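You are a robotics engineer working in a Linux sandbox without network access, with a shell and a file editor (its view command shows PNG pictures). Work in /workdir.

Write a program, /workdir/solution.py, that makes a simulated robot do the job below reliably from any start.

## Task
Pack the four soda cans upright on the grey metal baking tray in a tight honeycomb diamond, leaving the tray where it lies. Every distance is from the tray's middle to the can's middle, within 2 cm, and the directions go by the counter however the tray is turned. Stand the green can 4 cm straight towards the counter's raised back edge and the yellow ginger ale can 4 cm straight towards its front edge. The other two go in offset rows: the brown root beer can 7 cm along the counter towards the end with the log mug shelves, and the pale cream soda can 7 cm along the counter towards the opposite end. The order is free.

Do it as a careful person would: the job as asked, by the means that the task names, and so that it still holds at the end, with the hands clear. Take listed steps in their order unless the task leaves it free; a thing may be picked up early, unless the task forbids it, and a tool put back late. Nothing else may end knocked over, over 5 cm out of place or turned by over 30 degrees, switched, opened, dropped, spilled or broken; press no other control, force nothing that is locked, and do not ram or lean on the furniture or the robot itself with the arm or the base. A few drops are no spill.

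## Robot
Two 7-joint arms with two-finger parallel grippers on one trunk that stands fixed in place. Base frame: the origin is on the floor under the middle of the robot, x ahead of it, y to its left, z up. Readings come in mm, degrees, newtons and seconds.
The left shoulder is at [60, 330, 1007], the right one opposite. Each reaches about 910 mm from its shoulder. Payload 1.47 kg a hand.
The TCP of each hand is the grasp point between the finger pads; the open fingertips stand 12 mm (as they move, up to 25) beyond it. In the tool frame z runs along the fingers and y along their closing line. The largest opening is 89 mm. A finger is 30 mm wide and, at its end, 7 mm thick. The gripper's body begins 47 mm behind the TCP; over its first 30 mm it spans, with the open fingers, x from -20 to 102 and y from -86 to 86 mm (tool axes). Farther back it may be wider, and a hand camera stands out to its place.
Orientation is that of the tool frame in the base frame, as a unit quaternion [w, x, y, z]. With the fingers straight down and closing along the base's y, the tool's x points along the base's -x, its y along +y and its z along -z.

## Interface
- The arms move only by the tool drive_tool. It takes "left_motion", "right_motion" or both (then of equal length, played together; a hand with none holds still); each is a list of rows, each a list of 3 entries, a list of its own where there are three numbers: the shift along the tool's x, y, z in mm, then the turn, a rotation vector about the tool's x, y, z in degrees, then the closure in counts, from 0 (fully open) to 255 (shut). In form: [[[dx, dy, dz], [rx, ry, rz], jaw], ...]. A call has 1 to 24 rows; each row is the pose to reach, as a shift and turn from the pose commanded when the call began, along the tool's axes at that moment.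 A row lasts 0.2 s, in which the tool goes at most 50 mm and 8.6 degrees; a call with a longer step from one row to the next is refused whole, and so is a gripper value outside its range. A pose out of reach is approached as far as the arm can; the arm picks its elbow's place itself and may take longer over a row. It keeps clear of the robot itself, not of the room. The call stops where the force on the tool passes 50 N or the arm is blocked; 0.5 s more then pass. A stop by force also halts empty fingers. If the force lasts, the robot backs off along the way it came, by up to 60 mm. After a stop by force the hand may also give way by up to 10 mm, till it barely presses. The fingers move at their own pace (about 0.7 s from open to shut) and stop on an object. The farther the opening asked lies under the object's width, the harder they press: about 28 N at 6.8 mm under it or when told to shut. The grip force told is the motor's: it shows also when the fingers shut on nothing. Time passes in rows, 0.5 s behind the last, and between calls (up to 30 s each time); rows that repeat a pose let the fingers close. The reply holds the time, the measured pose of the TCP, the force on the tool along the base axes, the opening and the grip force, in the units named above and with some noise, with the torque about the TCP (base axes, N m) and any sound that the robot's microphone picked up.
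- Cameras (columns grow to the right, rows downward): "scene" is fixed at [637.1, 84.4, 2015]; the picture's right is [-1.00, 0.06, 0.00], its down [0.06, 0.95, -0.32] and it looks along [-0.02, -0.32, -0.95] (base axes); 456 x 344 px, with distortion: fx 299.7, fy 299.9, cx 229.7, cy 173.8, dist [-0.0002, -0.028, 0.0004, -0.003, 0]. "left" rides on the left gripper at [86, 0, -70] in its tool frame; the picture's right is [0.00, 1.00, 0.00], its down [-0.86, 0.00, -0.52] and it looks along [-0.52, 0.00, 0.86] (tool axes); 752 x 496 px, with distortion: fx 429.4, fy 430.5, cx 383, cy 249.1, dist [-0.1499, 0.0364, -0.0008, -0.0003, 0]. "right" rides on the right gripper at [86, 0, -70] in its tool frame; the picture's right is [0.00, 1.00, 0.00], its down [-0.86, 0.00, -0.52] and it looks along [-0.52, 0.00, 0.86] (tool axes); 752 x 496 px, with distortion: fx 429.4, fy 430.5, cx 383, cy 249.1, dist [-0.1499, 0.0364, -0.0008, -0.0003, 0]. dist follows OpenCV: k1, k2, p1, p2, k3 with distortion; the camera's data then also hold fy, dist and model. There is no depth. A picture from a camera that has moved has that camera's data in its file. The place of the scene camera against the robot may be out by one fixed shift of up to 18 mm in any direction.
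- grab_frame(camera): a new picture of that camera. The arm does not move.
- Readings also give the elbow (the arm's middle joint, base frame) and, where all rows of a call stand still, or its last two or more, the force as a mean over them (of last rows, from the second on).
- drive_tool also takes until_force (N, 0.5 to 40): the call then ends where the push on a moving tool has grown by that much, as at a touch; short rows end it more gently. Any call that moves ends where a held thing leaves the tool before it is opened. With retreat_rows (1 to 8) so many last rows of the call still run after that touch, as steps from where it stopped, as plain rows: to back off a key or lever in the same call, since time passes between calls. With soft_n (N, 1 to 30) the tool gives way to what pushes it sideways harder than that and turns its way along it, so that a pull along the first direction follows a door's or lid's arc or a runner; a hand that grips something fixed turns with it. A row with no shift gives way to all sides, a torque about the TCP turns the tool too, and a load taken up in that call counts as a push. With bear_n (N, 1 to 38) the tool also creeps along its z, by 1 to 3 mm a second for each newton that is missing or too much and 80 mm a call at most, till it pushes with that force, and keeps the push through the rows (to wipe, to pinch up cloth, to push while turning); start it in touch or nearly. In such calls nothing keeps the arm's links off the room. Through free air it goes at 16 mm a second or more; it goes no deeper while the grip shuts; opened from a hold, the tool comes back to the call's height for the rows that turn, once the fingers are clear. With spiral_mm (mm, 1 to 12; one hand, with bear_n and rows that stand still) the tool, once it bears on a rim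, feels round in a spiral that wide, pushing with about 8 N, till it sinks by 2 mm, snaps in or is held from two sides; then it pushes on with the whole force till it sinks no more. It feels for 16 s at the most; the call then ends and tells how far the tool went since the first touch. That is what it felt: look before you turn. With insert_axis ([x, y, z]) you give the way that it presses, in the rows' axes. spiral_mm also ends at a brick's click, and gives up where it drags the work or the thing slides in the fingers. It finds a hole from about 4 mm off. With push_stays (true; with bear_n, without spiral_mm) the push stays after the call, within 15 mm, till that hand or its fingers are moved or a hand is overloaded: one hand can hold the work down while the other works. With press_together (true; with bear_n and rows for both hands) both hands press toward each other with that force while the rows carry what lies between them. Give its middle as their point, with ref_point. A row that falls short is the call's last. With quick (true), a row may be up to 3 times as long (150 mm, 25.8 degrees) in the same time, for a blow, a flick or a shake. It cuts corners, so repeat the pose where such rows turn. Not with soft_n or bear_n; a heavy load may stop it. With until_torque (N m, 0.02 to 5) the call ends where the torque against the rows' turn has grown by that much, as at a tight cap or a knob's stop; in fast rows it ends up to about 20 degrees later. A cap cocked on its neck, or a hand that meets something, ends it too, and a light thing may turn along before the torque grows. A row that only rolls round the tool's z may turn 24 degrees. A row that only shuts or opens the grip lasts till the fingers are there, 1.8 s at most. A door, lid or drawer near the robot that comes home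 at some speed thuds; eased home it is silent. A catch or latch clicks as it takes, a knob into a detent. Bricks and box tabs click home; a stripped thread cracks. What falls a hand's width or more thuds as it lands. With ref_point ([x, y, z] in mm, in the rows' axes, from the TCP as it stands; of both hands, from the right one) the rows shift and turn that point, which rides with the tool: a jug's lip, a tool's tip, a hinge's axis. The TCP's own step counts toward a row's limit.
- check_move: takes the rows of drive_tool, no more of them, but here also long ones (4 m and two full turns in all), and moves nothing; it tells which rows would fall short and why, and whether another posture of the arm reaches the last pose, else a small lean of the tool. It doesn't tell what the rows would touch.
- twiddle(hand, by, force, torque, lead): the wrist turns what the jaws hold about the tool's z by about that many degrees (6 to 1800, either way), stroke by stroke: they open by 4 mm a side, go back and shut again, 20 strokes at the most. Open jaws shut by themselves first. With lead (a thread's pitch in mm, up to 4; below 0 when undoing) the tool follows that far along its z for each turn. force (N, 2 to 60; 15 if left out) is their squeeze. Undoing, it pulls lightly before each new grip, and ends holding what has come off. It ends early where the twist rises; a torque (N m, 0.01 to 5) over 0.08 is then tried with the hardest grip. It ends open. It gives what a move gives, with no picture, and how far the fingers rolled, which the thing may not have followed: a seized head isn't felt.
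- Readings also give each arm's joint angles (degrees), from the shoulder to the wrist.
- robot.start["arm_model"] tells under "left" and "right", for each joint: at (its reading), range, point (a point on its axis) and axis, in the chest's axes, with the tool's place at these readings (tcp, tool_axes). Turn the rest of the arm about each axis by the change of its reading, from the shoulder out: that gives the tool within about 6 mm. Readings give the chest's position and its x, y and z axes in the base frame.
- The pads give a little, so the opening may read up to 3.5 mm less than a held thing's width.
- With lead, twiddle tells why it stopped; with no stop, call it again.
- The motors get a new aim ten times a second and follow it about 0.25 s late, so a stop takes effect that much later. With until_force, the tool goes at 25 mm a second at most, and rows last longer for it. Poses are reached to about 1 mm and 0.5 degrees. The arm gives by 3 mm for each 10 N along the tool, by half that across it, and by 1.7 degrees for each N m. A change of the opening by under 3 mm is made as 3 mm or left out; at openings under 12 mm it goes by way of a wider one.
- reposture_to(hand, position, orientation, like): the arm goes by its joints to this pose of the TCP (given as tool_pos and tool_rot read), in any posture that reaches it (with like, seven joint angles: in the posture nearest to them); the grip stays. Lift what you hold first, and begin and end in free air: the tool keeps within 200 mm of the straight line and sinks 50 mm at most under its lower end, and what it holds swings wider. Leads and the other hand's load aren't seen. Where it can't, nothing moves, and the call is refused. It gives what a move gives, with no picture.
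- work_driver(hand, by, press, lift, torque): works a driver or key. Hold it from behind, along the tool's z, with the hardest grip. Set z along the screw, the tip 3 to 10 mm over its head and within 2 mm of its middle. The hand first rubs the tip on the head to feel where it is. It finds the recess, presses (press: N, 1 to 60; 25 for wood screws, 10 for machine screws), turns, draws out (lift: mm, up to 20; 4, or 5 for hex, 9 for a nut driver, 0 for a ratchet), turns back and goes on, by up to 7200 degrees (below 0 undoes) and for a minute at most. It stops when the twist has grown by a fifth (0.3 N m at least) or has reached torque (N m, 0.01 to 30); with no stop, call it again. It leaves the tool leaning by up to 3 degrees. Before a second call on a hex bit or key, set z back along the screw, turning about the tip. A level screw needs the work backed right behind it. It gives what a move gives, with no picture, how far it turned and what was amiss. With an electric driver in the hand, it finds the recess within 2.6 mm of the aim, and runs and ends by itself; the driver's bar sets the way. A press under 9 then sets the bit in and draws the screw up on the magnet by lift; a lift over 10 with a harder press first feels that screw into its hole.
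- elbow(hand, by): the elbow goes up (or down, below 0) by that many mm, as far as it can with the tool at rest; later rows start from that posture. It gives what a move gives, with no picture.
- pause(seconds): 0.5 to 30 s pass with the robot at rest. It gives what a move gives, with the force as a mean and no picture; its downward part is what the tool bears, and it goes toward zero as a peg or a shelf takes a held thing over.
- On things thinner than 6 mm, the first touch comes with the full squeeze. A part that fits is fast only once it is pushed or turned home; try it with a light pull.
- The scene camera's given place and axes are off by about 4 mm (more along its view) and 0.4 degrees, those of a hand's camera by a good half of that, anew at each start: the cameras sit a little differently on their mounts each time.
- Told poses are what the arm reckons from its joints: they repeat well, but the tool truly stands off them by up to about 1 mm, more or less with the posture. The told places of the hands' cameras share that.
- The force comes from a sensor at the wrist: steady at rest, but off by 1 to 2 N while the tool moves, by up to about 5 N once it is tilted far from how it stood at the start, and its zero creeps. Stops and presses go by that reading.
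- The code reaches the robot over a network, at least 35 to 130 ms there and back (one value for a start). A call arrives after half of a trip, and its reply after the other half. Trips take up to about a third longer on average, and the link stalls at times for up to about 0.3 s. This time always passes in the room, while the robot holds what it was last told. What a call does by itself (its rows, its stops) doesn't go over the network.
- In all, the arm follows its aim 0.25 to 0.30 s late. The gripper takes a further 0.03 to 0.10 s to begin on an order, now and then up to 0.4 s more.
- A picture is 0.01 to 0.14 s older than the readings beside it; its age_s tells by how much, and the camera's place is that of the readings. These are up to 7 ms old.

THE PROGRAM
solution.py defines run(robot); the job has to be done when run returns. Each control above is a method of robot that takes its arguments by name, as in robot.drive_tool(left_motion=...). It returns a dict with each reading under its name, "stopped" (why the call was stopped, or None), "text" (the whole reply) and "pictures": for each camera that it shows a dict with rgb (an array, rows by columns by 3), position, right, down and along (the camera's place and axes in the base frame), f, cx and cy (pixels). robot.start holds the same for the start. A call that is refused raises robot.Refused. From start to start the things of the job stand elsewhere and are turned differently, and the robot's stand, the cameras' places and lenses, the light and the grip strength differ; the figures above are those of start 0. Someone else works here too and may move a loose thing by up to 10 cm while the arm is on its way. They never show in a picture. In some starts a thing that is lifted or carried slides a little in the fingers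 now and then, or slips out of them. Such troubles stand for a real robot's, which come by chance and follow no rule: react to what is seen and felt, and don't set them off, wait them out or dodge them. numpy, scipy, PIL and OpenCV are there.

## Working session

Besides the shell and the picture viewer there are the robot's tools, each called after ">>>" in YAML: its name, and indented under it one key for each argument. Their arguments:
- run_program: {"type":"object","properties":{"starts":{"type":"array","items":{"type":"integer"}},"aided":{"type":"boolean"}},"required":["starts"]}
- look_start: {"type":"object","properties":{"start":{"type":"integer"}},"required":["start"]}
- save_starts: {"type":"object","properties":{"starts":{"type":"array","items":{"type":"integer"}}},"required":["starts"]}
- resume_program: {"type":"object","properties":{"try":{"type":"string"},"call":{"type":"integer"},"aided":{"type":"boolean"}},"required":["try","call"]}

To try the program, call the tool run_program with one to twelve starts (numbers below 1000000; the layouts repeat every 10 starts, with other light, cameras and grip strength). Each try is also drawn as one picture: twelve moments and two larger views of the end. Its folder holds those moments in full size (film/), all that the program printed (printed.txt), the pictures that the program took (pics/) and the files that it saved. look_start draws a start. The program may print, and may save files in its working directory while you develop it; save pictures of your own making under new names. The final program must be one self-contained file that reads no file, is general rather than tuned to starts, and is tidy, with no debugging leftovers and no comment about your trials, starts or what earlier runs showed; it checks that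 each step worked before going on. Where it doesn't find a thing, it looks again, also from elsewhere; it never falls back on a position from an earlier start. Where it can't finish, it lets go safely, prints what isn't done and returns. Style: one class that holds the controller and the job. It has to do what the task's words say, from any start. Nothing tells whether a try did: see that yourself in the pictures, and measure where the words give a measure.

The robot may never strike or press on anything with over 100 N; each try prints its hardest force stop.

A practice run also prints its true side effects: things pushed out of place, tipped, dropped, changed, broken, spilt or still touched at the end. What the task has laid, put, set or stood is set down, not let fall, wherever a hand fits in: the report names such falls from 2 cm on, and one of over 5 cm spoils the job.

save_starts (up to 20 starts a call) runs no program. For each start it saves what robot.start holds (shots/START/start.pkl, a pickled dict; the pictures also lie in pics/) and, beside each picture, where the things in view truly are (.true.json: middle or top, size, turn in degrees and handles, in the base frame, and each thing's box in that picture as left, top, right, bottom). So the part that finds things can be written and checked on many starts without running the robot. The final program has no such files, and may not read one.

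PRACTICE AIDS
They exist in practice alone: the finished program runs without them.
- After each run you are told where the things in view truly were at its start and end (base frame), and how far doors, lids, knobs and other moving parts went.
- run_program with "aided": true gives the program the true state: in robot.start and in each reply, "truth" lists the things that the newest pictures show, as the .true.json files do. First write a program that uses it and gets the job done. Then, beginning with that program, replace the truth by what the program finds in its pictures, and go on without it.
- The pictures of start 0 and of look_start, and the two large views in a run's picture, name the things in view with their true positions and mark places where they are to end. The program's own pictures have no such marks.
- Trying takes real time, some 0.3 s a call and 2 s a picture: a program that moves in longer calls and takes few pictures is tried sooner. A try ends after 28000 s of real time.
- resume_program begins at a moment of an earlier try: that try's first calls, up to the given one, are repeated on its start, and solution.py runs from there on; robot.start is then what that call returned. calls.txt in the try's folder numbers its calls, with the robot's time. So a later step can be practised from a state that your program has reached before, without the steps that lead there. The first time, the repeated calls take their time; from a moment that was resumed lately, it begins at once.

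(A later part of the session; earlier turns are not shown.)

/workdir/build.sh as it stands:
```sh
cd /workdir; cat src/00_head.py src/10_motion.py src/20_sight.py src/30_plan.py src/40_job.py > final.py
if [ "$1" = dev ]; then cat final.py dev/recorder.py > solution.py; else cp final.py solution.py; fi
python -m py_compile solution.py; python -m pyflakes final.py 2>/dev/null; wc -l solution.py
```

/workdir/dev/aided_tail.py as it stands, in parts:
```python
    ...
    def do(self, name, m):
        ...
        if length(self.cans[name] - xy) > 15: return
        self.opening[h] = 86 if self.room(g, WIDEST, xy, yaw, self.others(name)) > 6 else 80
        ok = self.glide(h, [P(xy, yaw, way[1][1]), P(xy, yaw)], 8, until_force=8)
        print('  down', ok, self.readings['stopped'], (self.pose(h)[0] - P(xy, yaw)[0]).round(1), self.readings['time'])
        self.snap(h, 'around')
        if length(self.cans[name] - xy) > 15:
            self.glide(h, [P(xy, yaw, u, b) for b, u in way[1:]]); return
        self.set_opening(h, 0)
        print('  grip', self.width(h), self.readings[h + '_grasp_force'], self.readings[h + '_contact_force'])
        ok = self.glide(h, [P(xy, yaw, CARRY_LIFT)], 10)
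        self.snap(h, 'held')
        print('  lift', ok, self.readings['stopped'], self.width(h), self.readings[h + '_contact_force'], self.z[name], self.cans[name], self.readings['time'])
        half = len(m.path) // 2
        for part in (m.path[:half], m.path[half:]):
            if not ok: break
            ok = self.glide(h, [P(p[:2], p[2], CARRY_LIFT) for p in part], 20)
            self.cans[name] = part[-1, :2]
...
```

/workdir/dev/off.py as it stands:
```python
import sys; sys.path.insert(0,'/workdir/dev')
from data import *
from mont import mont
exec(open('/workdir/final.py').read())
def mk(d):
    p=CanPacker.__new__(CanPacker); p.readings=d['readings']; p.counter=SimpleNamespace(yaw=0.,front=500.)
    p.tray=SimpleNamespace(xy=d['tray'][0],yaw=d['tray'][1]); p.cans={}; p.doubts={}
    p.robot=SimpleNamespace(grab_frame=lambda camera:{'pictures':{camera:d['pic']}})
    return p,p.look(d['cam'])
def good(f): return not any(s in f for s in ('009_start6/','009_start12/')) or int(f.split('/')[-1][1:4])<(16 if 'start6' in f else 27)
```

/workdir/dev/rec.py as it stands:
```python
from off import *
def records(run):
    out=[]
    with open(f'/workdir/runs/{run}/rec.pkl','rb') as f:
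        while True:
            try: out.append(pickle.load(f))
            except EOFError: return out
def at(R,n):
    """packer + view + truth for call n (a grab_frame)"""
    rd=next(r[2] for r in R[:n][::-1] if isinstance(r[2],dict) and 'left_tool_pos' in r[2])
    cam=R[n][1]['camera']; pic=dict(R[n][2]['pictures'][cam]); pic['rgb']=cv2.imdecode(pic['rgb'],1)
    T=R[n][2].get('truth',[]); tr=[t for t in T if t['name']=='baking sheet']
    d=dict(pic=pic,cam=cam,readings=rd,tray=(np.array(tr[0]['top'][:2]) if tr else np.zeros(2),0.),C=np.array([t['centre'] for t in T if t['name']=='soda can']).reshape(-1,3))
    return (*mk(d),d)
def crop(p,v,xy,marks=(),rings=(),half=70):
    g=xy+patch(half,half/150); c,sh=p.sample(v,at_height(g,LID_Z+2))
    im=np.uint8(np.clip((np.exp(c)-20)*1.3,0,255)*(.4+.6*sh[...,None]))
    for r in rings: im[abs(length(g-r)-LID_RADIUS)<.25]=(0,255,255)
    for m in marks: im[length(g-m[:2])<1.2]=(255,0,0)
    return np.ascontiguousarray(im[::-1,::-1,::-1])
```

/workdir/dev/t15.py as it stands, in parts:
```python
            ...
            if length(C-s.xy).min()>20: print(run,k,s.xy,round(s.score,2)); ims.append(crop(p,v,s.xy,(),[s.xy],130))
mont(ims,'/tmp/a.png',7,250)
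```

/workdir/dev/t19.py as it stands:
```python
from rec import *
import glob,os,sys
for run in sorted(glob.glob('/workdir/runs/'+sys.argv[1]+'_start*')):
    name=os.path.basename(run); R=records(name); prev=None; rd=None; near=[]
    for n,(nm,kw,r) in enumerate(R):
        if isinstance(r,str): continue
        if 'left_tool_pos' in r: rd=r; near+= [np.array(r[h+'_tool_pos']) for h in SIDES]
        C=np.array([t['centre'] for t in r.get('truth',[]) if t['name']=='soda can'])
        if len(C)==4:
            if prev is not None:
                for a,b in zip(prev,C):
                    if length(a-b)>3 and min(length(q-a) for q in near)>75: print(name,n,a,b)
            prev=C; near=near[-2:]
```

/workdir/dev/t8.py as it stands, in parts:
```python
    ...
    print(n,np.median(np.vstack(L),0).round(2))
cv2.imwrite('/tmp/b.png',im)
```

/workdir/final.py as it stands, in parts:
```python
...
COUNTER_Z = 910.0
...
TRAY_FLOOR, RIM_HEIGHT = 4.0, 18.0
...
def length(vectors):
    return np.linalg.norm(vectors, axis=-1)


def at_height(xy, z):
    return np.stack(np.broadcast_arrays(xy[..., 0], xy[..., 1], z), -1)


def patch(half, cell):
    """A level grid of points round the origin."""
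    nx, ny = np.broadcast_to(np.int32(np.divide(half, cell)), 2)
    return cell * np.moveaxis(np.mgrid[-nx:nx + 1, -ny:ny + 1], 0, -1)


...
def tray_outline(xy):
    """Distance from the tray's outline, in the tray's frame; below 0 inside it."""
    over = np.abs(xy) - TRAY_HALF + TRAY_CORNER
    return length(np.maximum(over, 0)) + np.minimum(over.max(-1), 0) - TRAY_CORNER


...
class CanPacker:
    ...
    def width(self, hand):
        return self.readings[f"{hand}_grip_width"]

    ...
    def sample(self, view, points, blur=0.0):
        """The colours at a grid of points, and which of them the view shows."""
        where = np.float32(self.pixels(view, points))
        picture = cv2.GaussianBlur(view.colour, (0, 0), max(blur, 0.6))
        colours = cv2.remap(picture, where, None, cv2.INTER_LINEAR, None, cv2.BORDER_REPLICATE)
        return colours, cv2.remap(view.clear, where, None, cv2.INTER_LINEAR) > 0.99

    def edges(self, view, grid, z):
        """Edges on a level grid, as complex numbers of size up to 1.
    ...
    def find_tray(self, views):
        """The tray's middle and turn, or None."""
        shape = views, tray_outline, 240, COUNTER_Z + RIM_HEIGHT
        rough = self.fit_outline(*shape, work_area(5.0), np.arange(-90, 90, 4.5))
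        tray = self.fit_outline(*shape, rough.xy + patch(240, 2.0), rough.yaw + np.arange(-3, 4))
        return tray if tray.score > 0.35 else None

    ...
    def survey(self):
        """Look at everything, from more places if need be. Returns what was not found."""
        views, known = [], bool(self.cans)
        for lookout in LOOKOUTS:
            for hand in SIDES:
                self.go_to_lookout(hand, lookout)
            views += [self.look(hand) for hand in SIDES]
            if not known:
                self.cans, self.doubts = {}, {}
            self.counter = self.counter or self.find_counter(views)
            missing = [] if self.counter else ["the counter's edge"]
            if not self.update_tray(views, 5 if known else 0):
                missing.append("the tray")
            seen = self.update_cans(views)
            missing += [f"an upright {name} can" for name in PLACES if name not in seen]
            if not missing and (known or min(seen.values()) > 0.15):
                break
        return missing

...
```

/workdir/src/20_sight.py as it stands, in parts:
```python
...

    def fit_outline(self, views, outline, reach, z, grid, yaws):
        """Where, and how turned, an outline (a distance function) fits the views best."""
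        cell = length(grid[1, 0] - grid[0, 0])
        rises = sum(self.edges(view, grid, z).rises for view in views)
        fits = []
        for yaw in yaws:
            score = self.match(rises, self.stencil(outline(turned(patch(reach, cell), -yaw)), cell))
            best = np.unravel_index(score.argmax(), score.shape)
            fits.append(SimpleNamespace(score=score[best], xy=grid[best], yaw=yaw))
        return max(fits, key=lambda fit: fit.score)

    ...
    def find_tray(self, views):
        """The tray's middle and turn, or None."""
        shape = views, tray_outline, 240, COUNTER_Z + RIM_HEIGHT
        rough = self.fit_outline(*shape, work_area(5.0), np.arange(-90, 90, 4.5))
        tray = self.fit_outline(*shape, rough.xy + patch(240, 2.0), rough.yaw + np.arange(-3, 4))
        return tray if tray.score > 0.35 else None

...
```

```bash
cd /workdir; cp good_v1.py solution.py; cd dev; python anom.py 017; for s in 108 102; do echo; grep -e take -e shift_can ../runs/017_start$s/log.txt | cut -c1-150; done; python t19.py 017
```

```text
== 017_start102 moves 7 calls 274
   155 200 lid_shift [8.0, 1.0, 32.0] 64.0
   158 203 lid_shift [8.0, 0.0, 32.0] 64.0
   161 208 lid_shift [8.0, 0.0, 32.0] 64.0
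   161 208 carry 4 22
   177 233 lid_shift [-2.0, 0.0, 24.0] 65.9
   180 236 lid_shift [-2.0, 0.0, 24.0] 65.9
   180 236 carry 0 19
   205 269 lid_shift [4.0, 4.0, 30.0] 68.0
   208 272 lid_shift [6.0, 2.0, 32.0] 66.9
   211 275 lid_shift [-2.0, -1.0, 22.0] 66.9
   214 278 lid_shift [-2.0, -0.0, 22.0] 66.9
   217 283 lid_shift [6.0, 2.0, 30.0] 66.9
   217 283 carry 1 18
== 017_start108 moves 9 calls 331
   39 62 carry 16 21
   34 right hand out of reach, approached as far as the arm can: row 5 (row 5: joint 1 at its end (1 is at the shoulder); short by 9.0 mm and 0.0 degrees)
== 017_start109 moves 4 calls 190

11 24 take True green right (30, 44) [720.0, -241.0, 64.0] [844.0, 53.0, 16.0] [118.1, -57.7, -103.1, 100.4, 1.3, 33.6, -74.5]
43 68 shift_can None {gree:[800.0, -16.0] root:[589.0, -230.0] ging:[702.0, 302.0] crea:[584.0, 308.0]} err [3, 3, 7, 6] tray [801.0, 53.0] -1.0 true 
52 85 take True green left (40, 40) [797.0, -16.0, -24.0] [844.0, 53.0, -24.0] [16.2, 41.8, 11.0, 77.4, -22.9, 12.1, 17.0]
65 102 shift_can None {gree:[840.0, 54.0] root:[589.0, -230.0] ging:[703.0, 301.0] crea:[585.0, 307.0]} err [5, 2, 6, 5] tray [801.0, 53.0] -1.0 true 
74 117 take True root beer left (45, 38) [587.0, -229.0, -48.0] [801.0, 127.0, -24.0] [25.2, 34.8, 25.2, 88.0, -32.3, 16.5, 20.1]
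117 164 shift_can None {gree:[840.0, 54.0] root:[800.0, 126.0] ging:[703.0, 301.0] crea:[585.0, 307.0]} err [5, 6, 6, 5] tray [801.0, 53.0] -1.0 true 
126 180 take True cream soda right (40, 40) [590.0, 309.0, 48.0] [801.0, -21.0, 24.0] [43.2, 45.3, 9.5, 71.1, -23.4, 14.9, 18.9]
163 221 shift_can None {gree:[844.0, 53.0] root:[800.0, 126.0] ging:[705.0, 303.0] crea:[804.0, -21.0]} err [1, 6, 4, 2] tray [801.0, 53.0] -1.0 true 
172 236 take True ginger ale left (40, 40) [704.0, 301.0, 0.0] [758.0, 53.0, 8.0] [2.6, 11.1, -5.4, 122.5, -38.5, -4.4, 37.6]
212 278 shift_can None {gree:[842.0, 52.0] root:[801.0, 124.0] ging:[758.0, 52.0] crea:[804.0, -21.0]} err [3, 5, 5, 2] tray [801.0, 53.0] -1.0 true [
221 294 take True ginger ale right (40, 40) [761.0, 52.0, 8.0] [748.0, 53.0, 8.0] [26.2, 39.5, 6.1, 75.9, -52.9, 25.8, 62.0]
234 311 shift_can None {gree:[845.0, 52.0] root:[805.0, 123.0] ging:[753.0, 53.0] crea:[803.0, -20.0]} err [1, 1, 2, 1] tray [791.0, 53.0] 0.0 true [[
243 327 take True ginger ale left (40, 40) [750.0, 53.0, 0.0] [599.0, 53.0, -24.0] [-5.1, 33.9, 38.5, 90.2, -79.6, 35.0, 78.9]
268 356 shift_can None {gree:[843.0, 52.0] root:[803.0, 123.0] ging:[597.0, 54.0] crea:[800.0, -21.0]} err [2, 3, 4, 2] tray [791.0, 53.0] 0.0 true [[
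277 372 take True ginger ale right (40, 40) [600.0, 53.0, 32.0] [758.0, 55.0, 8.0] [39.7, 13.7, -8.6, 119.6, -30.5, -3.6, 31.3]
305 404 shift_can None {gree:[845.0, 52.0] root:[805.0, 123.0] ging:[761.0, 55.0] crea:[800.0, -21.0]} err [1, 1, 1, 2] tray [801.0, 55.0] 0.0 true [[
314 421 take True ginger ale right (40, 40) [761.0, 55.0, 8.0] [750.0, 55.0, 0.0] [26.8, 39.7, 5.6, 75.6, -52.2, 25.8, 61.7]
327 437 shift_can None {gree:[845.0, 52.0] root:[806.0, 122.0] ging:[750.0, 54.0] crea:[801.0, -21.0]} err [1, 2, 1, 1] tray [793.0, 55.0] 1.0 true [[

11 24 take True green right (45, 21) [698.0, -268.0, 40.0] [828.0, -7.0, 24.0] [34.5, 14.5, -39.3, 108.0, 63.8, 41.6, -84.4]
42 59 shift_can None {ging:[709.0, 282.0] root:[576.0, -268.0] gree:[827.0, -7.0] crea:[580.0, 272.0]} err [3, 4, 1, 2] tray [785.0, -7.0] 0.0 true [[
51 75 take True root beer left (40, 40) [579.0, -268.0, -48.0] [785.0, 67.0, -16.0] [38.3, 37.2, 11.9, 84.9, -26.8, 9.4, 20.8]
91 118 shift_can None {ging:[709.0, 282.0] root:[787.0, 66.0] gree:[828.0, -6.0] crea:[579.0, 272.0]} err [2, 1, 2, 2] tray [785.0, -7.0] 0.0 true [[7
100 134 take True cream soda right (40, 40) [576.0, 270.0, 48.0] [785.0, -81.0, 24.0] [35.3, 37.7, 15.7, 84.3, -34.6, 10.8, 26.5]
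140 178 shift_can None {ging:[708.0, 281.0] root:[787.0, 66.0] gree:[828.0, -6.0] crea:[785.0, -80.0]} err [2, 1, 2, 2] tray [785.0, -7.0] 0.0 true [[
149 194 take True ginger ale left (40, 40) [708.0, 282.0, -8.0] [742.0, -7.0, 0.0] [7.7, 11.8, 2.1, 120.1, 47.7, -2.1, -47.1]
165 214 shift_can None {ging:[714.0, 244.0] root:[787.0, 66.0] gree:[828.0, -6.0] crea:[785.0, -80.0]} err [1, 1, 2, 2] tray [785.0, -7.0] 0.0 true [[
174 230 take True ginger ale left (40, 40) [713.0, 244.0, -8.0] [742.0, -7.0, 0.0] [8.8, 13.0, -0.1, 122.3, 7.3, -5.5, -6.7]
184 242 shift_can None {ging:[714.0, 247.0] root:[787.0, 66.0] gree:[828.0, -6.0] crea:[785.0, -80.0]} err [1, 1, 2, 2] tray [785.0, -7.0] 0.0 true [[
193 258 take True ginger ale right (35, 43) [713.0, 247.0, 40.0] [742.0, -7.0, 0.0] [33.0, 56.9, 14.3, 55.3, -30.5, 14.9, 20.5]
221 289 shift_can None {ging:[719.0, 243.0] root:[787.0, 66.0] gree:[828.0, -6.0] crea:[785.0, -80.0]} err [2, 1, 2, 2] tray [785.0, -7.0] 0.0 true [[
230 304 take True ginger ale left (40, 40) [719.0, 243.0, -8.0] [742.0, -7.0, 0.0] [8.0, 13.9, 0.9, 120.6, 9.8, -4.5, -9.1]
270 349 shift_can None {ging:[744.0, -6.0] root:[786.0, 67.0] gree:[828.0, -6.0] crea:[786.0, -80.0]} err [1, 1, 2, 1] tray [785.0, -7.0] 0.0 true [[7
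```

```bash
cd /workdir/dev; cat > t26.py <<'E'
from rec import *
R=records('017_start108')
ims=[]
for ns in ((4,5),(214,215)):
    row=[]; V=[]
    for n in ns:
        p,v,d=at(R,n); V.append(v)
        g=np.array([801,54.])+patch((170,230),1.0); c,sh=p.sample(v,at_height(g,COUNTER_Z+RIM_HEIGHT))
        im=np.uint8(np.clip((np.exp(c)-20)*1.2,0,255)); o=abs(tray_outline(g-(801,54)))<.5; o&=(np.indices(o.shape).sum(0)//4%2==0); im[o]=(255,0,0)
        e=p.edges(v,np.array([801,54.])+patch((170,230),2.0),COUNTER_Z+RIM_HEIGHT).rises
        ee=np.uint8(cv2.resize(127+127*e.real,im.shape[1::-1]))
        row+=[im[::-1,::-1,::-1],np.dstack([ee]*3)[::-1,::-1]]; print(n,p.find_tray([v]))
    print(p.find_tray(V)); ims.append(np.hstack(row[:2]+row[2:3]))
cv2.imwrite('/tmp/a.png',np.vstack(ims))
E
python t26.py; cat > t27.py <<'E'
from rec import *
R=records('017_start102'); ims=[]
for n in (150,155,161,175,177,180,194,196,202,205,211,217):
    if R[n][0]!='grab_frame': print(n,R[n][0]); continue
    p,v,d=at(R,n); rd=d['readings']; h=d['cam']; c=d['C'][length(d['C']-rd[h+'_tool_pos']).argmin()]
    print(n,h,rd[h+'_tool_pos'],rd[h+'_grip_width'],rd[h+'_grasp_force'],rd[h+'_contact_force'],c)
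    im=cv2.resize(d['pic']['rgb'][...,::-1],(376,248)).copy(); cv2.putText(im,str(n),(5,20),0,.7,(0,0,255),2); ims.append(im)
ims+= [ims[0]*0]*(12-len(ims))
cv2.imwrite('/tmp/b.png',np.vstack([np.hstack(ims[i:i+3]) for i in range(0,12,3)]))
E
python t27.py
```

```text
4 namespace(score=np.float32(0.60715365), xy=array([790.,  55.]), yaw=np.float64(0.0))
5 namespace(score=np.float32(0.58655214), xy=array([802.,  53.]), yaw=np.float64(0.0))
namespace(score=np.float32(0.88067305), xy=array([801.,  53.]), yaw=np.float64(-1.0))
214 namespace(score=np.float32(0.56009114), xy=array([790.,  55.]), yaw=np.float64(0.0))
215 namespace(score=np.float32(0.5376273), xy=array([802.,  53.]), yaw=np.float64(0.0))
namespace(score=np.float32(0.8081217), xy=array([791.,  53.]), yaw=np.float64(0.0))
150 left [699.0, 282.9, 992.2] 65.2 27.7 [-0.1, -1.2, 0.1] [709. 281. 971.]
155 left [693.6, 218.5, 1030.6] 64.0 27.9 [0.7, 1.2, 3.0] [712. 221. 974.]
161 left [696.3, 231.9, 1030.6] 64.0 27.4 [0.3, 0.1, -1.9] [714. 234. 974.]
175 left [705.4, 244.3, 991.7] 65.9 27.7 [0.0, 0.1, 0.2] [715. 243. 971.]
177 left [705.3, 244.8, 1028.2] 65.9 27.5 [0.2, -0.1, -3.6] [714. 244. 978.]
180 left [706.4, 245.0, 1022.1] 65.9 27.4 [0.5, -0.1, -2.3] [715. 244. 972.]
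194 right [706.7, 241.6, 990.1] 65.9 28.0 [0.1, -0.2, 1.1] [714. 248. 971.]
196 right [707.0, 241.9, 1023.9] 65.9 27.7 [-0.6, -0.1, -2.7] [ 714.  248. 1005.]
202 right [707.7, 183.6, 1025.2] 65.9 27.7 [-0.3, -0.4, -2.7] [ 715.  190. 1006.]
205 right [707.2, 155.7, 1028.1] 68.0 27.4 [0.9, 0.0, 3.5] [715. 166. 988.]
211 right [708.0, 212.2, 1052.5] 66.9 23.0 [-0.4, 0.0, -2.9] [ 717.  222. 1010.]
217 right [708.5, 227.0, 1015.5] 66.9 22.9 [-0.2, 0.2, -1.0] [718. 236. 973.]
```

View /tmp/a.png

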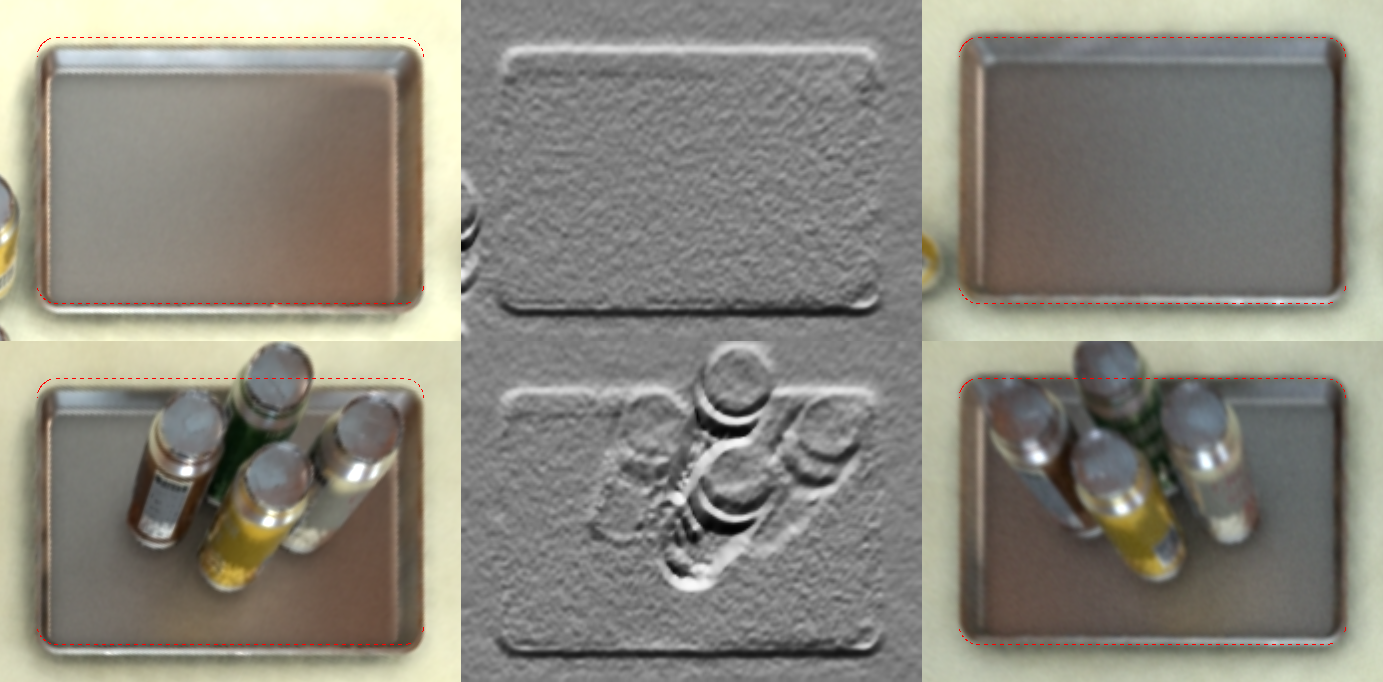

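View /tmp/b.png

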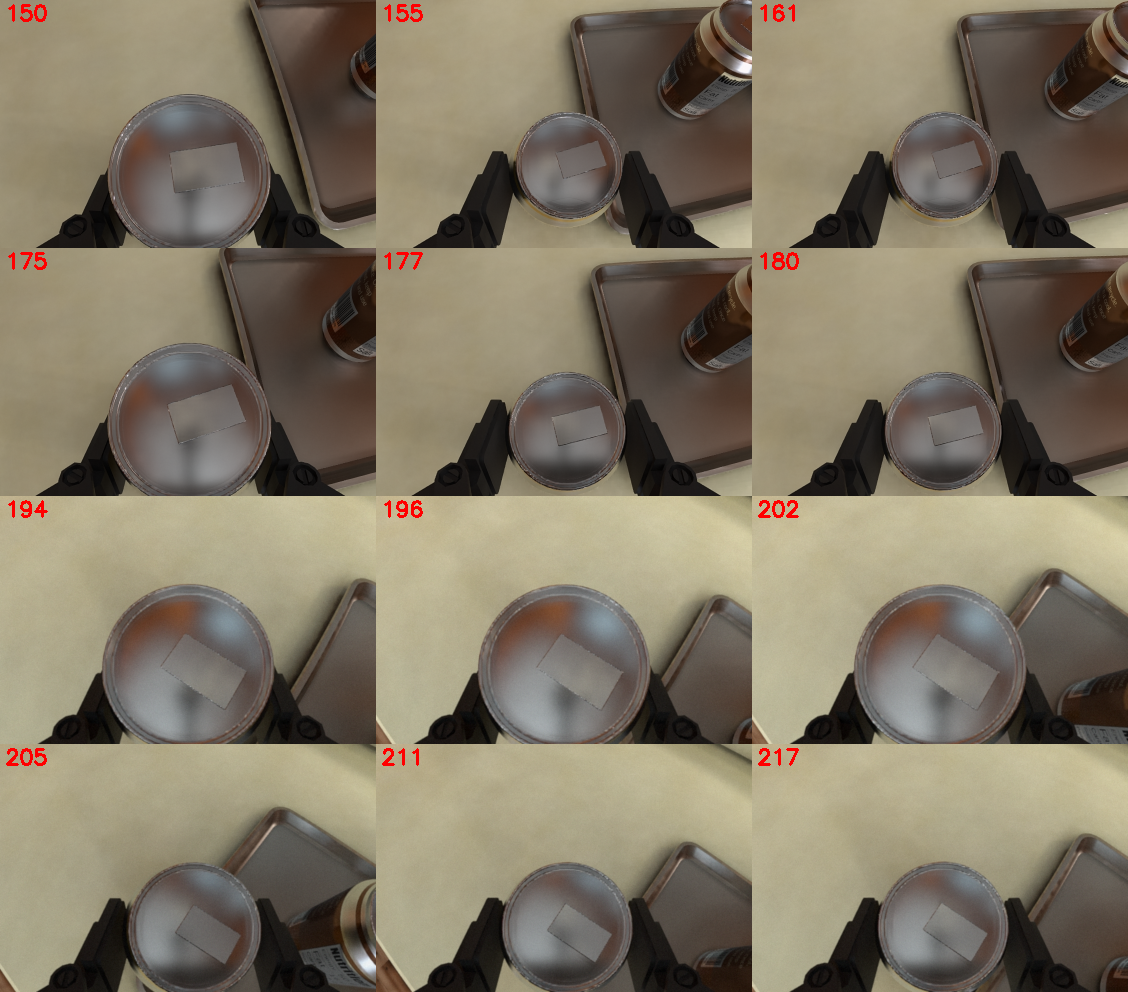

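```bash
cd /workdir; python - <<'E'
def sub(f,a,b):
    s=open(f).read(); assert s.count(a)==1,(f,a,s.count(a)); open(f,'w').write(s.replace(a,b))
S='src/20_sight.py'
sub(S,'''    def fit_outline(self, views, outline, reach, z, grid, yaws):
        """Where, and how turned, an outline (a distance function) fits the views best."""
''','''    def fit_outline(self, views, outline, reach, z, grid, yaws, spread=0.0):
        """Where, and how turned, an outline (a distance function) fits the views best.

        Views that disagree by up to twice the spread meet halfway.
        """
''')
sub(S,'''            best = np.unravel_index(score.argmax(), score.shape)
            fits.append(SimpleNamespace(score=score[best], xy=grid[best], yaw=yaw))
''','''            smooth = ndimage.gaussian_filter(score, spread / cell)
            best = np.unravel_index(smooth.argmax(), score.shape)
            fits.append(SimpleNamespace(score=score.max(), xy=grid[best], yaw=yaw))
''')
sub(S,'''        tray = self.fit_outline(*shape, rough.xy + patch(240, 2.0), rough.yaw + np.arange(-3, 4))
''','''        tray = self.fit_outline(*shape, rough.xy + patch(240, 2.0), rough.yaw + np.arange(-3, 4), 6)
''')
E
sh build.sh; cp good_v1.py solution.py; cd dev; cat > t28.py <<'E'
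from rec import *
import glob,os,re
old={}; exec(open('/workdir/good_v1.py').read(),old)
E=[]
for run in sorted(glob.glob('/workdir/runs/01[347]_start*')):
    name=os.path.basename(run); R=records(name)
    ns=[int(l.split()[0]) for l in open(run+'/log.txt') if ' survey ' in l]; ns=ns[:2]+ns[-3:]
    a,b=[],[]; true=None
    for n in ns:
        (p,v,d),(_,w,e)=at(R,n-1),at(R,n)
        if d['tray'][0].any(): true=d['tray'][0]
        a.append(p.find_tray([v,w]).xy-true); b.append(old['CanPacker'].__new__(old['CanPacker']).find_tray([v,w]).xy-true)
    a,b=np.array(a),np.array(b); E.append((a,b))
    print(name,'new',a[0],length(a-a[0]).max().round(1),'old',b[0],length(b-b[0]).max().round(1))
for k in (0,1): A=np.vstack([e[k] for e in E]); print(A.mean(0),A.std(0),length(A).max())
E
python t28.py
```

```text
857 solution.py
013_start1 new [-1.  1.] 2.0 old [-3.  1.] 2.0
013_start2 new [2. 2.] 1.0 old [2. 2.] 3.0
013_start3 new [-2.  0.] 0.0 old [-2.  0.] 2.0
013_start7 new [-5.  0.] 2.0 old [-5.  0.] 2.0
013_start8 new [-3. -1.] 0.0 old [-3. -1.] 0.0
013_start9 new [ 1. -2.] 2.0 old [1. 0.] 2.8
014_start44 new [0. 2.] 2.0 old [-2.  2.] 0.0
014_start45 new [2. 2.] 0.0 old [0. 2.] 0.0
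014_start50 new [-4. -1.] 2.0 old [-6. -1.] 2.0
014_start51 new [-3.  1.] 2.0 old [-3.  1.] 2.0
014_start52 new [2. 0.] 1.0 old [0. 0.] 1.0
014_start53 new [2. 0.] 0.0 old [0. 0.] 2.0
014_start56 new [1. 2.] 2.2 old [-1.  2.] 2.2
014_start57 new [-2.  0.] 0.0 old [-2.  0.] 0.0
014_start58 new [1. 3.] 2.0 old [-1.  1.] 0.0
014_start59 new [3. 3.] 0.0 old [1. 3.] 0.0
014_start64 new [3. 2.] 2.0 old [1. 0.] 2.0
014_start65 new [-3.  2.] 1.0 old [-3.  2.] 1.0
017_start102 new [1. 3.] 2.2 old [-1.  3.] 1.0
017_start108 new [-4.  1.] 2.0 old [ 0. -1.] 8.2
017_start109 new [3. 0.] 2.0 old [3. 0.] 0.0
[-0.51428571  0.94285714] [2.6117474  1.37894764] 6.082762530298219
[-1.18095238  0.71428571] [2.40151124 1.30722742] 8.06225774829855
```

```bash
cd /workdir; sed -i 's/self.update_tray(views, 5 if known else 0)/self.update_tray(views, 6 if known else 0)/' src/40_job.py; sh build.sh; cmp final.py solution.py; awk 'length>100' solution.py
```

```text
857 solution.py
```

>>> run_program:
  starts: [210,211,212,213,214,215,216,217,218,219,222,228]

```text
start 210: the program ran to its end; ended at 812 s after 664 calls; force stops 0; side effects: none; picture: runs/018_start210/film.png
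truly, at the start (base frame, mm): soda can middle [720.0, -408.0, 971.0], turned 0.0 degrees; baking sheet top [819.0, -131.0, 914.0], turned 90.0 degrees; soda can middle [720.0, 152.0, 971.0], turned 0.0 degrees; soda can middle [599.0, -410.0, 971.0], turned -9.0 degrees; soda can middle [602.0, 165.0, 971.0], turned -8.0 degrees
truly, at the end (base frame, mm): soda can middle [865.0, -140.0, 975.0], turned 48.0 degrees; baking sheet top [819.0, -131.0, 914.0], turned 90.0 degrees; soda can middle [779.0, -136.0, 975.0], turned -26.0 degrees; soda can middle [826.0, -64.0, 975.0], turned -11.0 degrees; soda can middle [823.0, -211.0, 975.0], turned -27.0 degrees
truly, parts that move: sideboard right drawer slides from 0 (shut) to 384 (open) mm: 0 at the start, 0 to 0 on the way, 0 at the end; sideboard left drawer slides from 0 (shut) to 384 (open) mm: 0 at the start, 0 to 0 on the way, 0 at the end; coffee cabinet right drawer slides from 0 (shut) to 384 (open) mm: 0 at the start, 0 to 0 on the way, 0 at the end
All four cans stand in their places.

start 211: the program ran to its end; ended at 224 s after 183 calls; force stops 0; side effects: none; picture: runs/018_start211/film.png
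truly, at the start (base frame, mm): soda can middle [720.0, -183.0, 971.0], turned 0.0 degrees; baking sheet top [871.0, 119.0, 914.0], turned 90.0 degrees; soda can middle [720.0, 377.0, 971.0], turned 0.0 degrees; soda can middle [598.0, -209.0, 971.0], turned 8.0 degrees; soda can middle [613.0, 381.0, 971.0], turned -84.0 degrees
truly, at the end (base frame, mm): soda can middle [912.0, 122.0, 975.0], turned 63.0 degrees; baking sheet top [871.0, 119.0, 914.0], turned 90.0 degrees; soda can middle [825.0, 122.0, 975.0], turned -2.0 degrees; soda can middle [869.0, 195.0, 975.0], turned 32.0 degrees; soda can middle [868.0, 48.0, 975.0], turned -76.0 degrees
truly, parts that move: sideboard left drawer slides from 0 (shut) to 384 (open) mm: 0 at the start, 0 to 0 on the way, 0 at the end; coffee cabinet right drawer slides from 0 (shut) to 384 (open) mm: 0 at the start, 0 to 0 on the way, 0 at the end
All four cans stand in their places.

start 212: the program ran to its end; ended at 233 s after 192 calls; force stops 0; side effects: none; picture: runs/018_start212/film.png
truly, at the start (base frame, mm): soda can middle [701.0, -272.0, 971.0], turned -82.0 degrees; baking sheet top [786.0, -10.0, 914.0], turned 90.0 degrees; soda can middle [709.0, 280.0, 971.0], turned 0.0 degrees; soda can middle [579.0, -270.0, 971.0], turned 0.0 degrees; soda can middle [579.0, 270.0, 971.0], turned 0.0 degrees
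truly, at the end (base frame, mm): soda can middle [827.0, -10.0, 975.0], turned -91.0 degrees; soda can middle [745.0, -10.0, 975.0], turned 9.0 degrees; soda can middle [789.0, 62.0, 975.0], turned 31.0 degrees; soda can middle [786.0, -84.0, 975.0], turned -23.0 degrees
truly, parts that move: sideboard right drawer slides from 0 (shut) to 384 (open) mm: 0 at the start, 0 to 0 on the way, 0 at the end; sideboard left drawer slides from 0 (shut) to 384 (open) mm: 0 at the start, 0 to 0 on the way, 0 at the end; coffee cabinet right drawer slides from 0 (shut) to 384 (open) mm: 0 at the start, 0 to 0 on the way, 0 at the end
All four cans stand in their places.

start 213: the program ran to its end; ended at 246 s after 189 calls; force stops 0; side effects: none; picture: runs/018_start213/film.png
truly, at the start (base frame, mm): soda can middle [720.0, -456.0, 971.0], turned 0.0 degrees; baking sheet top [795.0, -195.0, 914.0], turned 90.0 degrees; soda can middle [720.0, 104.0, 971.0], turned 0.0 degrees; soda can middle [600.0, -469.0, 971.0], turned -178.0 degrees; soda can middle [627.0, 99.0, 971.0], turned 176.0 degrees
truly, at the end (base frame, mm): soda can middle [835.0, -195.0, 975.0], turned 79.0 degrees; baking sheet top [795.0, -195.0, 914.0], turned 90.0 degrees; soda can middle [751.0, -195.0, 975.0], turned -32.0 degrees; soda can middle [793.0, -120.0, 975.0], turned -178.0 degrees; soda can middle [792.0, -269.0, 975.0], turned 168.0 degrees
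truly, parts that move: sideboard right drawer slides from 0 (shut) to 384 (open) mm: 0 at the start, 0 to 0 on the way, 0 at the end; sideboard left drawer slides from 0 (shut) to 384 (open) mm: 0 at the start, 0 to 0 on the way, 0 at the end
All four cans stand in their places.

start 214: the program ran to its end; ended at 237 s after 195 calls; force stops 0; side effects: none; picture: runs/018_start214/film.png
truly, at the start (base frame, mm): soda can middle [720.0, -245.0, 971.0], turned 0.0 degrees; baking sheet top [762.0, 23.0, 914.0], turned 90.0 degrees; soda can middle [720.0, 315.0, 971.0], turned 0.0 degrees; soda can middle [590.0, -235.0, 971.0], turned 0.0 degrees; soda can middle [580.0, 296.0, 971.0], turned -97.0 degrees
truly, at the end (base frame, mm): soda can middle [807.0, 26.0, 975.0], turned -16.0 degrees; baking sheet top [762.0, 23.0, 914.0], turned 90.0 degrees; soda can middle [721.0, 24.0, 975.0], turned -6.0 degrees; soda can middle [763.0, 101.0, 975.0], turned 32.0 degrees; soda can middle [765.0, -47.0, 975.0], turned -122.0 degrees
truly, parts that move: sideboard right drawer slides from 0 (shut) to 384 (open) mm: 0 at the start, 0 to 0 on the way, 0 at the end; sideboard left drawer slides from 0 (shut) to 384 (open) mm: 0 at the start, 0 to 0 on the way, 0 at the end; coffee cabinet right drawer slides from 0 (shut) to 384 (open) mm: 0 at the start, 0 to 0 on the way, 0 at the end
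All four cans stand in their places.

start 215: the program ran to its end; ended at 246 s after 195 calls; force stops 0; side effects: none; picture: runs/018_start215/film.png
truly, at the start (base frame, mm): soda can middle [720.0, -255.0, 971.0], turned 0.0 degrees; baking sheet top [763.0, 26.0, 914.0], turned 90.0 degrees; soda can middle [731.0, 294.0, 971.0], turned -95.0 degrees; soda can middle [590.0, -245.0, 971.0], turned 0.0 degrees; soda can middle [595.0, 310.0, 971.0], turned -2.0 degrees
truly, at the end (base frame, mm): soda can middle [804.0, 26.0, 975.0], turned -16.0 degrees; soda can middle [720.0, 25.0, 975.0], turned -86.0 degrees; soda can middle [761.0, 99.0, 975.0], turned 31.0 degrees; soda can middle [761.0, -49.0, 975.0], turned -26.0 degrees
truly, parts that move: sideboard left drawer slides from 0 (shut) to 384 (open) mm: 0 at the start, 0 to 0 on the way, 0 at the end; sideboard right drawer slides from 0 (shut) to 384 (open) mm: 0 at the start, 0 to 0 on the way, 0 at the end; coffee cabinet right drawer slides from 0 (shut) to 384 (open) mm: 0 at the start, 0 to 0 on the way, 0 at the end
All four cans stand in their places.

start 216: the program ran to its end; ended at 274 s after 211 calls; force stops 0; side effects: none; picture: runs/018_start216/film.png
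truly, at the start (base frame, mm): soda can middle [720.0, -259.0, 971.0], turned 0.0 degrees; baking sheet top [812.0, 28.0, 914.0], turned 90.0 degrees; soda can middle [720.0, 301.0, 971.0], turned 0.0 degrees; soda can middle [607.0, -247.0, 971.0], turned 9.0 degrees; soda can middle [607.0, 306.0, 971.0], turned -99.0 degrees
truly, at the end (base frame, mm): soda can middle [855.0, 28.0, 975.0], turned -1.0 degrees; soda can middle [770.0, 28.0, 975.0], turned 7.0 degrees; soda can middle [813.0, 101.0, 975.0], turned 42.0 degrees; soda can middle [814.0, -46.0, 975.0], turned -125.0 degrees
truly, parts that move: sideboard left drawer slides from 0 (shut) to 384 (open) mm: 0 at the start, 0 to 0 on the way, 0 at the end; sideboard right drawer slides from 0 (shut) to 384 (open) mm: 0 at the start, 0 to 0 on the way, 0 at the end; coffee cabinet right drawer slides from 0 (shut) to 384 (open) mm: 0 at the start, 0 to 0 on the way, 0 at the end
All four cans stand in their places.

start 217: the program ran to its end; ended at 264 s after 205 calls; force stops 0; side effects: none; picture: runs/018_start217/film.png
truly, at the start (base frame, mm): soda can middle [720.0, -459.0, 971.0], turned 0.0 degrees; baking sheet top [730.0, -175.0, 914.0], turned 90.0 degrees; soda can middle [720.0, 101.0, 971.0], turned 0.0 degrees; soda can middle [591.0, -485.0, 971.0], turned 92.0 degrees; soda can middle [590.0, 91.0, 971.0], turned 0.0 degrees
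truly, at the end (base frame, mm): soda can middle [773.0, -176.0, 975.0], turned 77.0 degrees; baking sheet top [730.0, -175.0, 914.0], turned 90.0 degrees; soda can middle [687.0, -176.0, 975.0], turned -33.0 degrees; soda can middle [730.0, -102.0, 975.0], turned 92.0 degrees; soda can middle [729.0, -249.0, 975.0], turned -24.0 degrees
truly, parts that move: sideboard right drawer slides from 0 (shut) to 384 (open) mm: 0 at the start, 0 to 0 on the way, 0 at the end; sideboard left drawer slides from 0 (shut) to 384 (open) mm: 0 at the start, 0 to 0 on the way, 0 at the end
All four cans stand in their places.

start 218: the program ran to its end; ended at 352 s after 265 calls; force stops 0; side effects: none; picture: runs/018_start218/film.png
truly, at the start (base frame, mm): soda can middle [720.0, -242.0, 971.0], turned 0.0 degrees; baking sheet top [801.0, 54.0, 914.0], turned 90.0 degrees; soda can middle [709.0, 302.0, 971.0], turned -172.0 degrees; soda can middle [590.0, -232.0, 971.0], turned 0.0 degrees; soda can middle [590.0, 308.0, 971.0], turned 0.0 degrees
truly, at the end (base frame, mm): soda can middle [844.0, 55.0, 975.0], turned 63.0 degrees; soda can middle [760.0, 55.0, 975.0], turned -171.0 degrees; soda can middle [800.0, 128.0, 975.0], turned 21.0 degrees; soda can middle [801.0, -19.0, 975.0], turned -22.0 degrees
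truly, parts that move: sideboard left drawer slides from 0 (shut) to 384 (open) mm: 0 at the start, 0 to 0 on the way, 0 at the end; sideboard right drawer slides from 0 (shut) to 384 (open) mm: 0 at the start, 0 to 0 on the way, 0 at the end; coffee cabinet right drawer slides from 0 (shut) to 384 (open) mm: 0 at the start, 0 to 0 on the way, 0 at the end
All four cans stand in their places.

start 219: the program ran to its end; ended at 280 s after 232 calls; force stops 0; side effects: none; picture: runs/018_start219/film.png
truly, at the start (base frame, mm): soda can middle [720.0, -497.0, 971.0], turned 0.0 degrees; baking sheet top [762.0, -223.0, 914.0], turned 90.0 degrees; soda can middle [698.0, 41.0, 971.0], turned 82.0 degrees; soda can middle [590.0, -487.0, 971.0], turned 0.0 degrees; soda can middle [590.0, 53.0, 971.0], turned 0.0 degrees
truly, at the end (base frame, mm): soda can middle [804.0, -223.0, 975.0], turned 55.0 degrees; baking sheet top [762.0, -223.0, 914.0], turned 90.0 degrees; soda can middle [720.0, -224.0, 975.0], turned 53.0 degrees; soda can middle [762.0, -150.0, 975.0], turned -3.0 degrees; soda can middle [762.0, -297.0, 975.0], turned -6.0 degrees
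truly, parts that move: sideboard right drawer slides from 0 (shut) to 384 (open) mm: 0 at the start, 0 to 0 on the way, 0 at the end; sideboard left drawer slides from 0 (shut) to 384 (open) mm: 0 at the start, 0 to 0 on the way, 0 at the end
All four cans stand in their places.

start 222: the program ran to its end; ended at 271 s after 223 calls; force stops 0; side effects: none; picture: runs/018_start222/film.png
truly, at the start (base frame, mm): soda can middle [701.0, -272.0, 971.0], turned -82.0 degrees; baking sheet top [786.0, -10.0, 914.0], turned 90.0 degrees; soda can middle [709.0, 280.0, 971.0], turned 0.0 degrees; soda can middle [579.0, -270.0, 971.0], turned 0.0 degrees; soda can middle [579.0, 270.0, 971.0], turned 0.0 degrees
truly, at the end (base frame, mm): soda can middle [828.0, -8.0, 975.0], turned -90.0 degrees; baking sheet top [786.0, -10.0, 914.0], turned 90.0 degrees; soda can middle [742.0, -8.0, 975.0], turned 0.0 degrees; soda can middle [784.0, 65.0, 975.0], turned 16.0 degrees; soda can middle [784.0, -82.0, 975.0], turned -22.0 degrees
truly, parts that move: sideboard right drawer slides from 0 (shut) to 384 (open) mm: 0 at the start, 0 to 0 on the way, 0 at the end; sideboard left drawer slides from 0 (shut) to 384 (open) mm: 0 at the start, 0 to 0 on the way, 0 at the end; coffee cabinet right drawer slides from 0 (shut) to 384 (open) mm: 0 at the start, 0 to 0 on the way, 0 at the end
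All four cans stand in their places.

start 228: the program ran to its end; ended at 262 s after 211 calls; force stops 0; side effects: none; picture: runs/018_start228/film.png
truly, at the start (base frame, mm): soda can middle [720.0, -242.0, 971.0], turned 0.0 degrees; baking sheet top [801.0, 54.0, 914.0], turned 90.0 degrees; soda can middle [709.0, 302.0, 971.0], turned -172.0 degrees; soda can middle [590.0, -232.0, 971.0], turned 0.0 degrees; soda can middle [590.0, 308.0, 971.0], turned 0.0 degrees
truly, at the end (base frame, mm): soda can middle [843.0, 53.0, 975.0], turned -48.0 degrees; soda can middle [758.0, 53.0, 975.0], turned -171.0 degrees; soda can middle [799.0, 128.0, 975.0], turned 23.0 degrees; soda can middle [800.0, -18.0, 975.0], turned -21.0 degrees
truly, parts that move: sideboard left drawer slides from 0 (shut) to 384 (open) mm: 0 at the start, 0 to 0 on the way, 0 at the end; sideboard right drawer slides from 0 (shut) to 384 (open) mm: 0 at the start, 0 to 0 on the way, 0 at the end; coffee cabinet right drawer slides from 0 (shut) to 384 (open) mm: 0 at the start, 0 to 0 on the way, 0 at the end
All four cans stand in their places.
```

View /workdir/runs/018_start210/film.png

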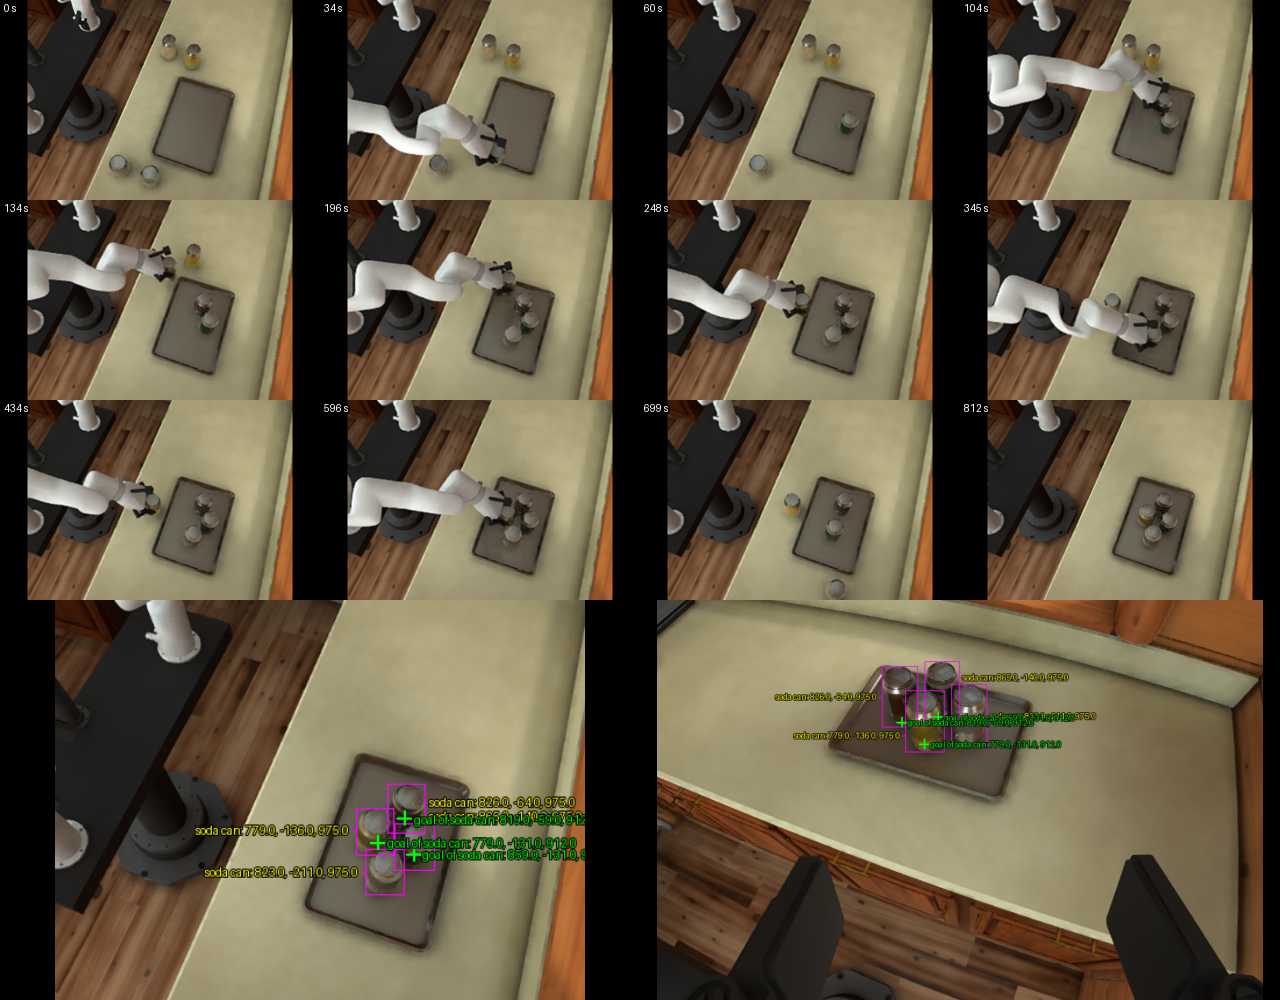

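```bash
cd /workdir; cp solution.py good_v2.py; sh build.sh dev
```

```text
915 solution.py
```

>>> run_program:
  starts: [210]
  aided: true

```text
start 210: the program ran to its end; ended at 221 s after 186 calls; force stops 0; side effects: none; picture: runs/019_start210/film.png
truly, at the start (base frame, mm): soda can middle [720.0, -408.0, 971.0], turned 0.0 degrees; baking sheet top [819.0, -131.0, 914.0], turned 90.0 degrees; soda can middle [720.0, 152.0, 971.0], turned 0.0 degrees; soda can middle [599.0, -410.0, 971.0], turned -9.0 degrees; soda can middle [602.0, 165.0, 971.0], turned -8.0 degrees
truly, at the end (base frame, mm): soda can middle [867.0, -137.0, 975.0], turned 46.0 degrees; baking sheet top [819.0, -131.0, 914.0], turned 90.0 degrees; soda can middle [783.0, -137.0, 975.0], turned -25.0 degrees; soda can middle [825.0, -62.0, 975.0], turned -19.0 degrees; soda can middle [826.0, -210.0, 975.0], turned -33.0 degrees
truly, parts that move: sideboard right drawer slides from 0 (shut) to 384 (open) mm: 0 at the start, 0 to 0 on the way, 0 at the end; sideboard left drawer slides from 0 (shut) to 384 (open) mm: 0 at the start, 0 to 0 on the way, 0 at the end; coffee cabinet right drawer slides from 0 (shut) to 384 (open) mm: 0 at the start, 0 to 0 on the way, 0 at the end
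All four cans stand in their places.
```

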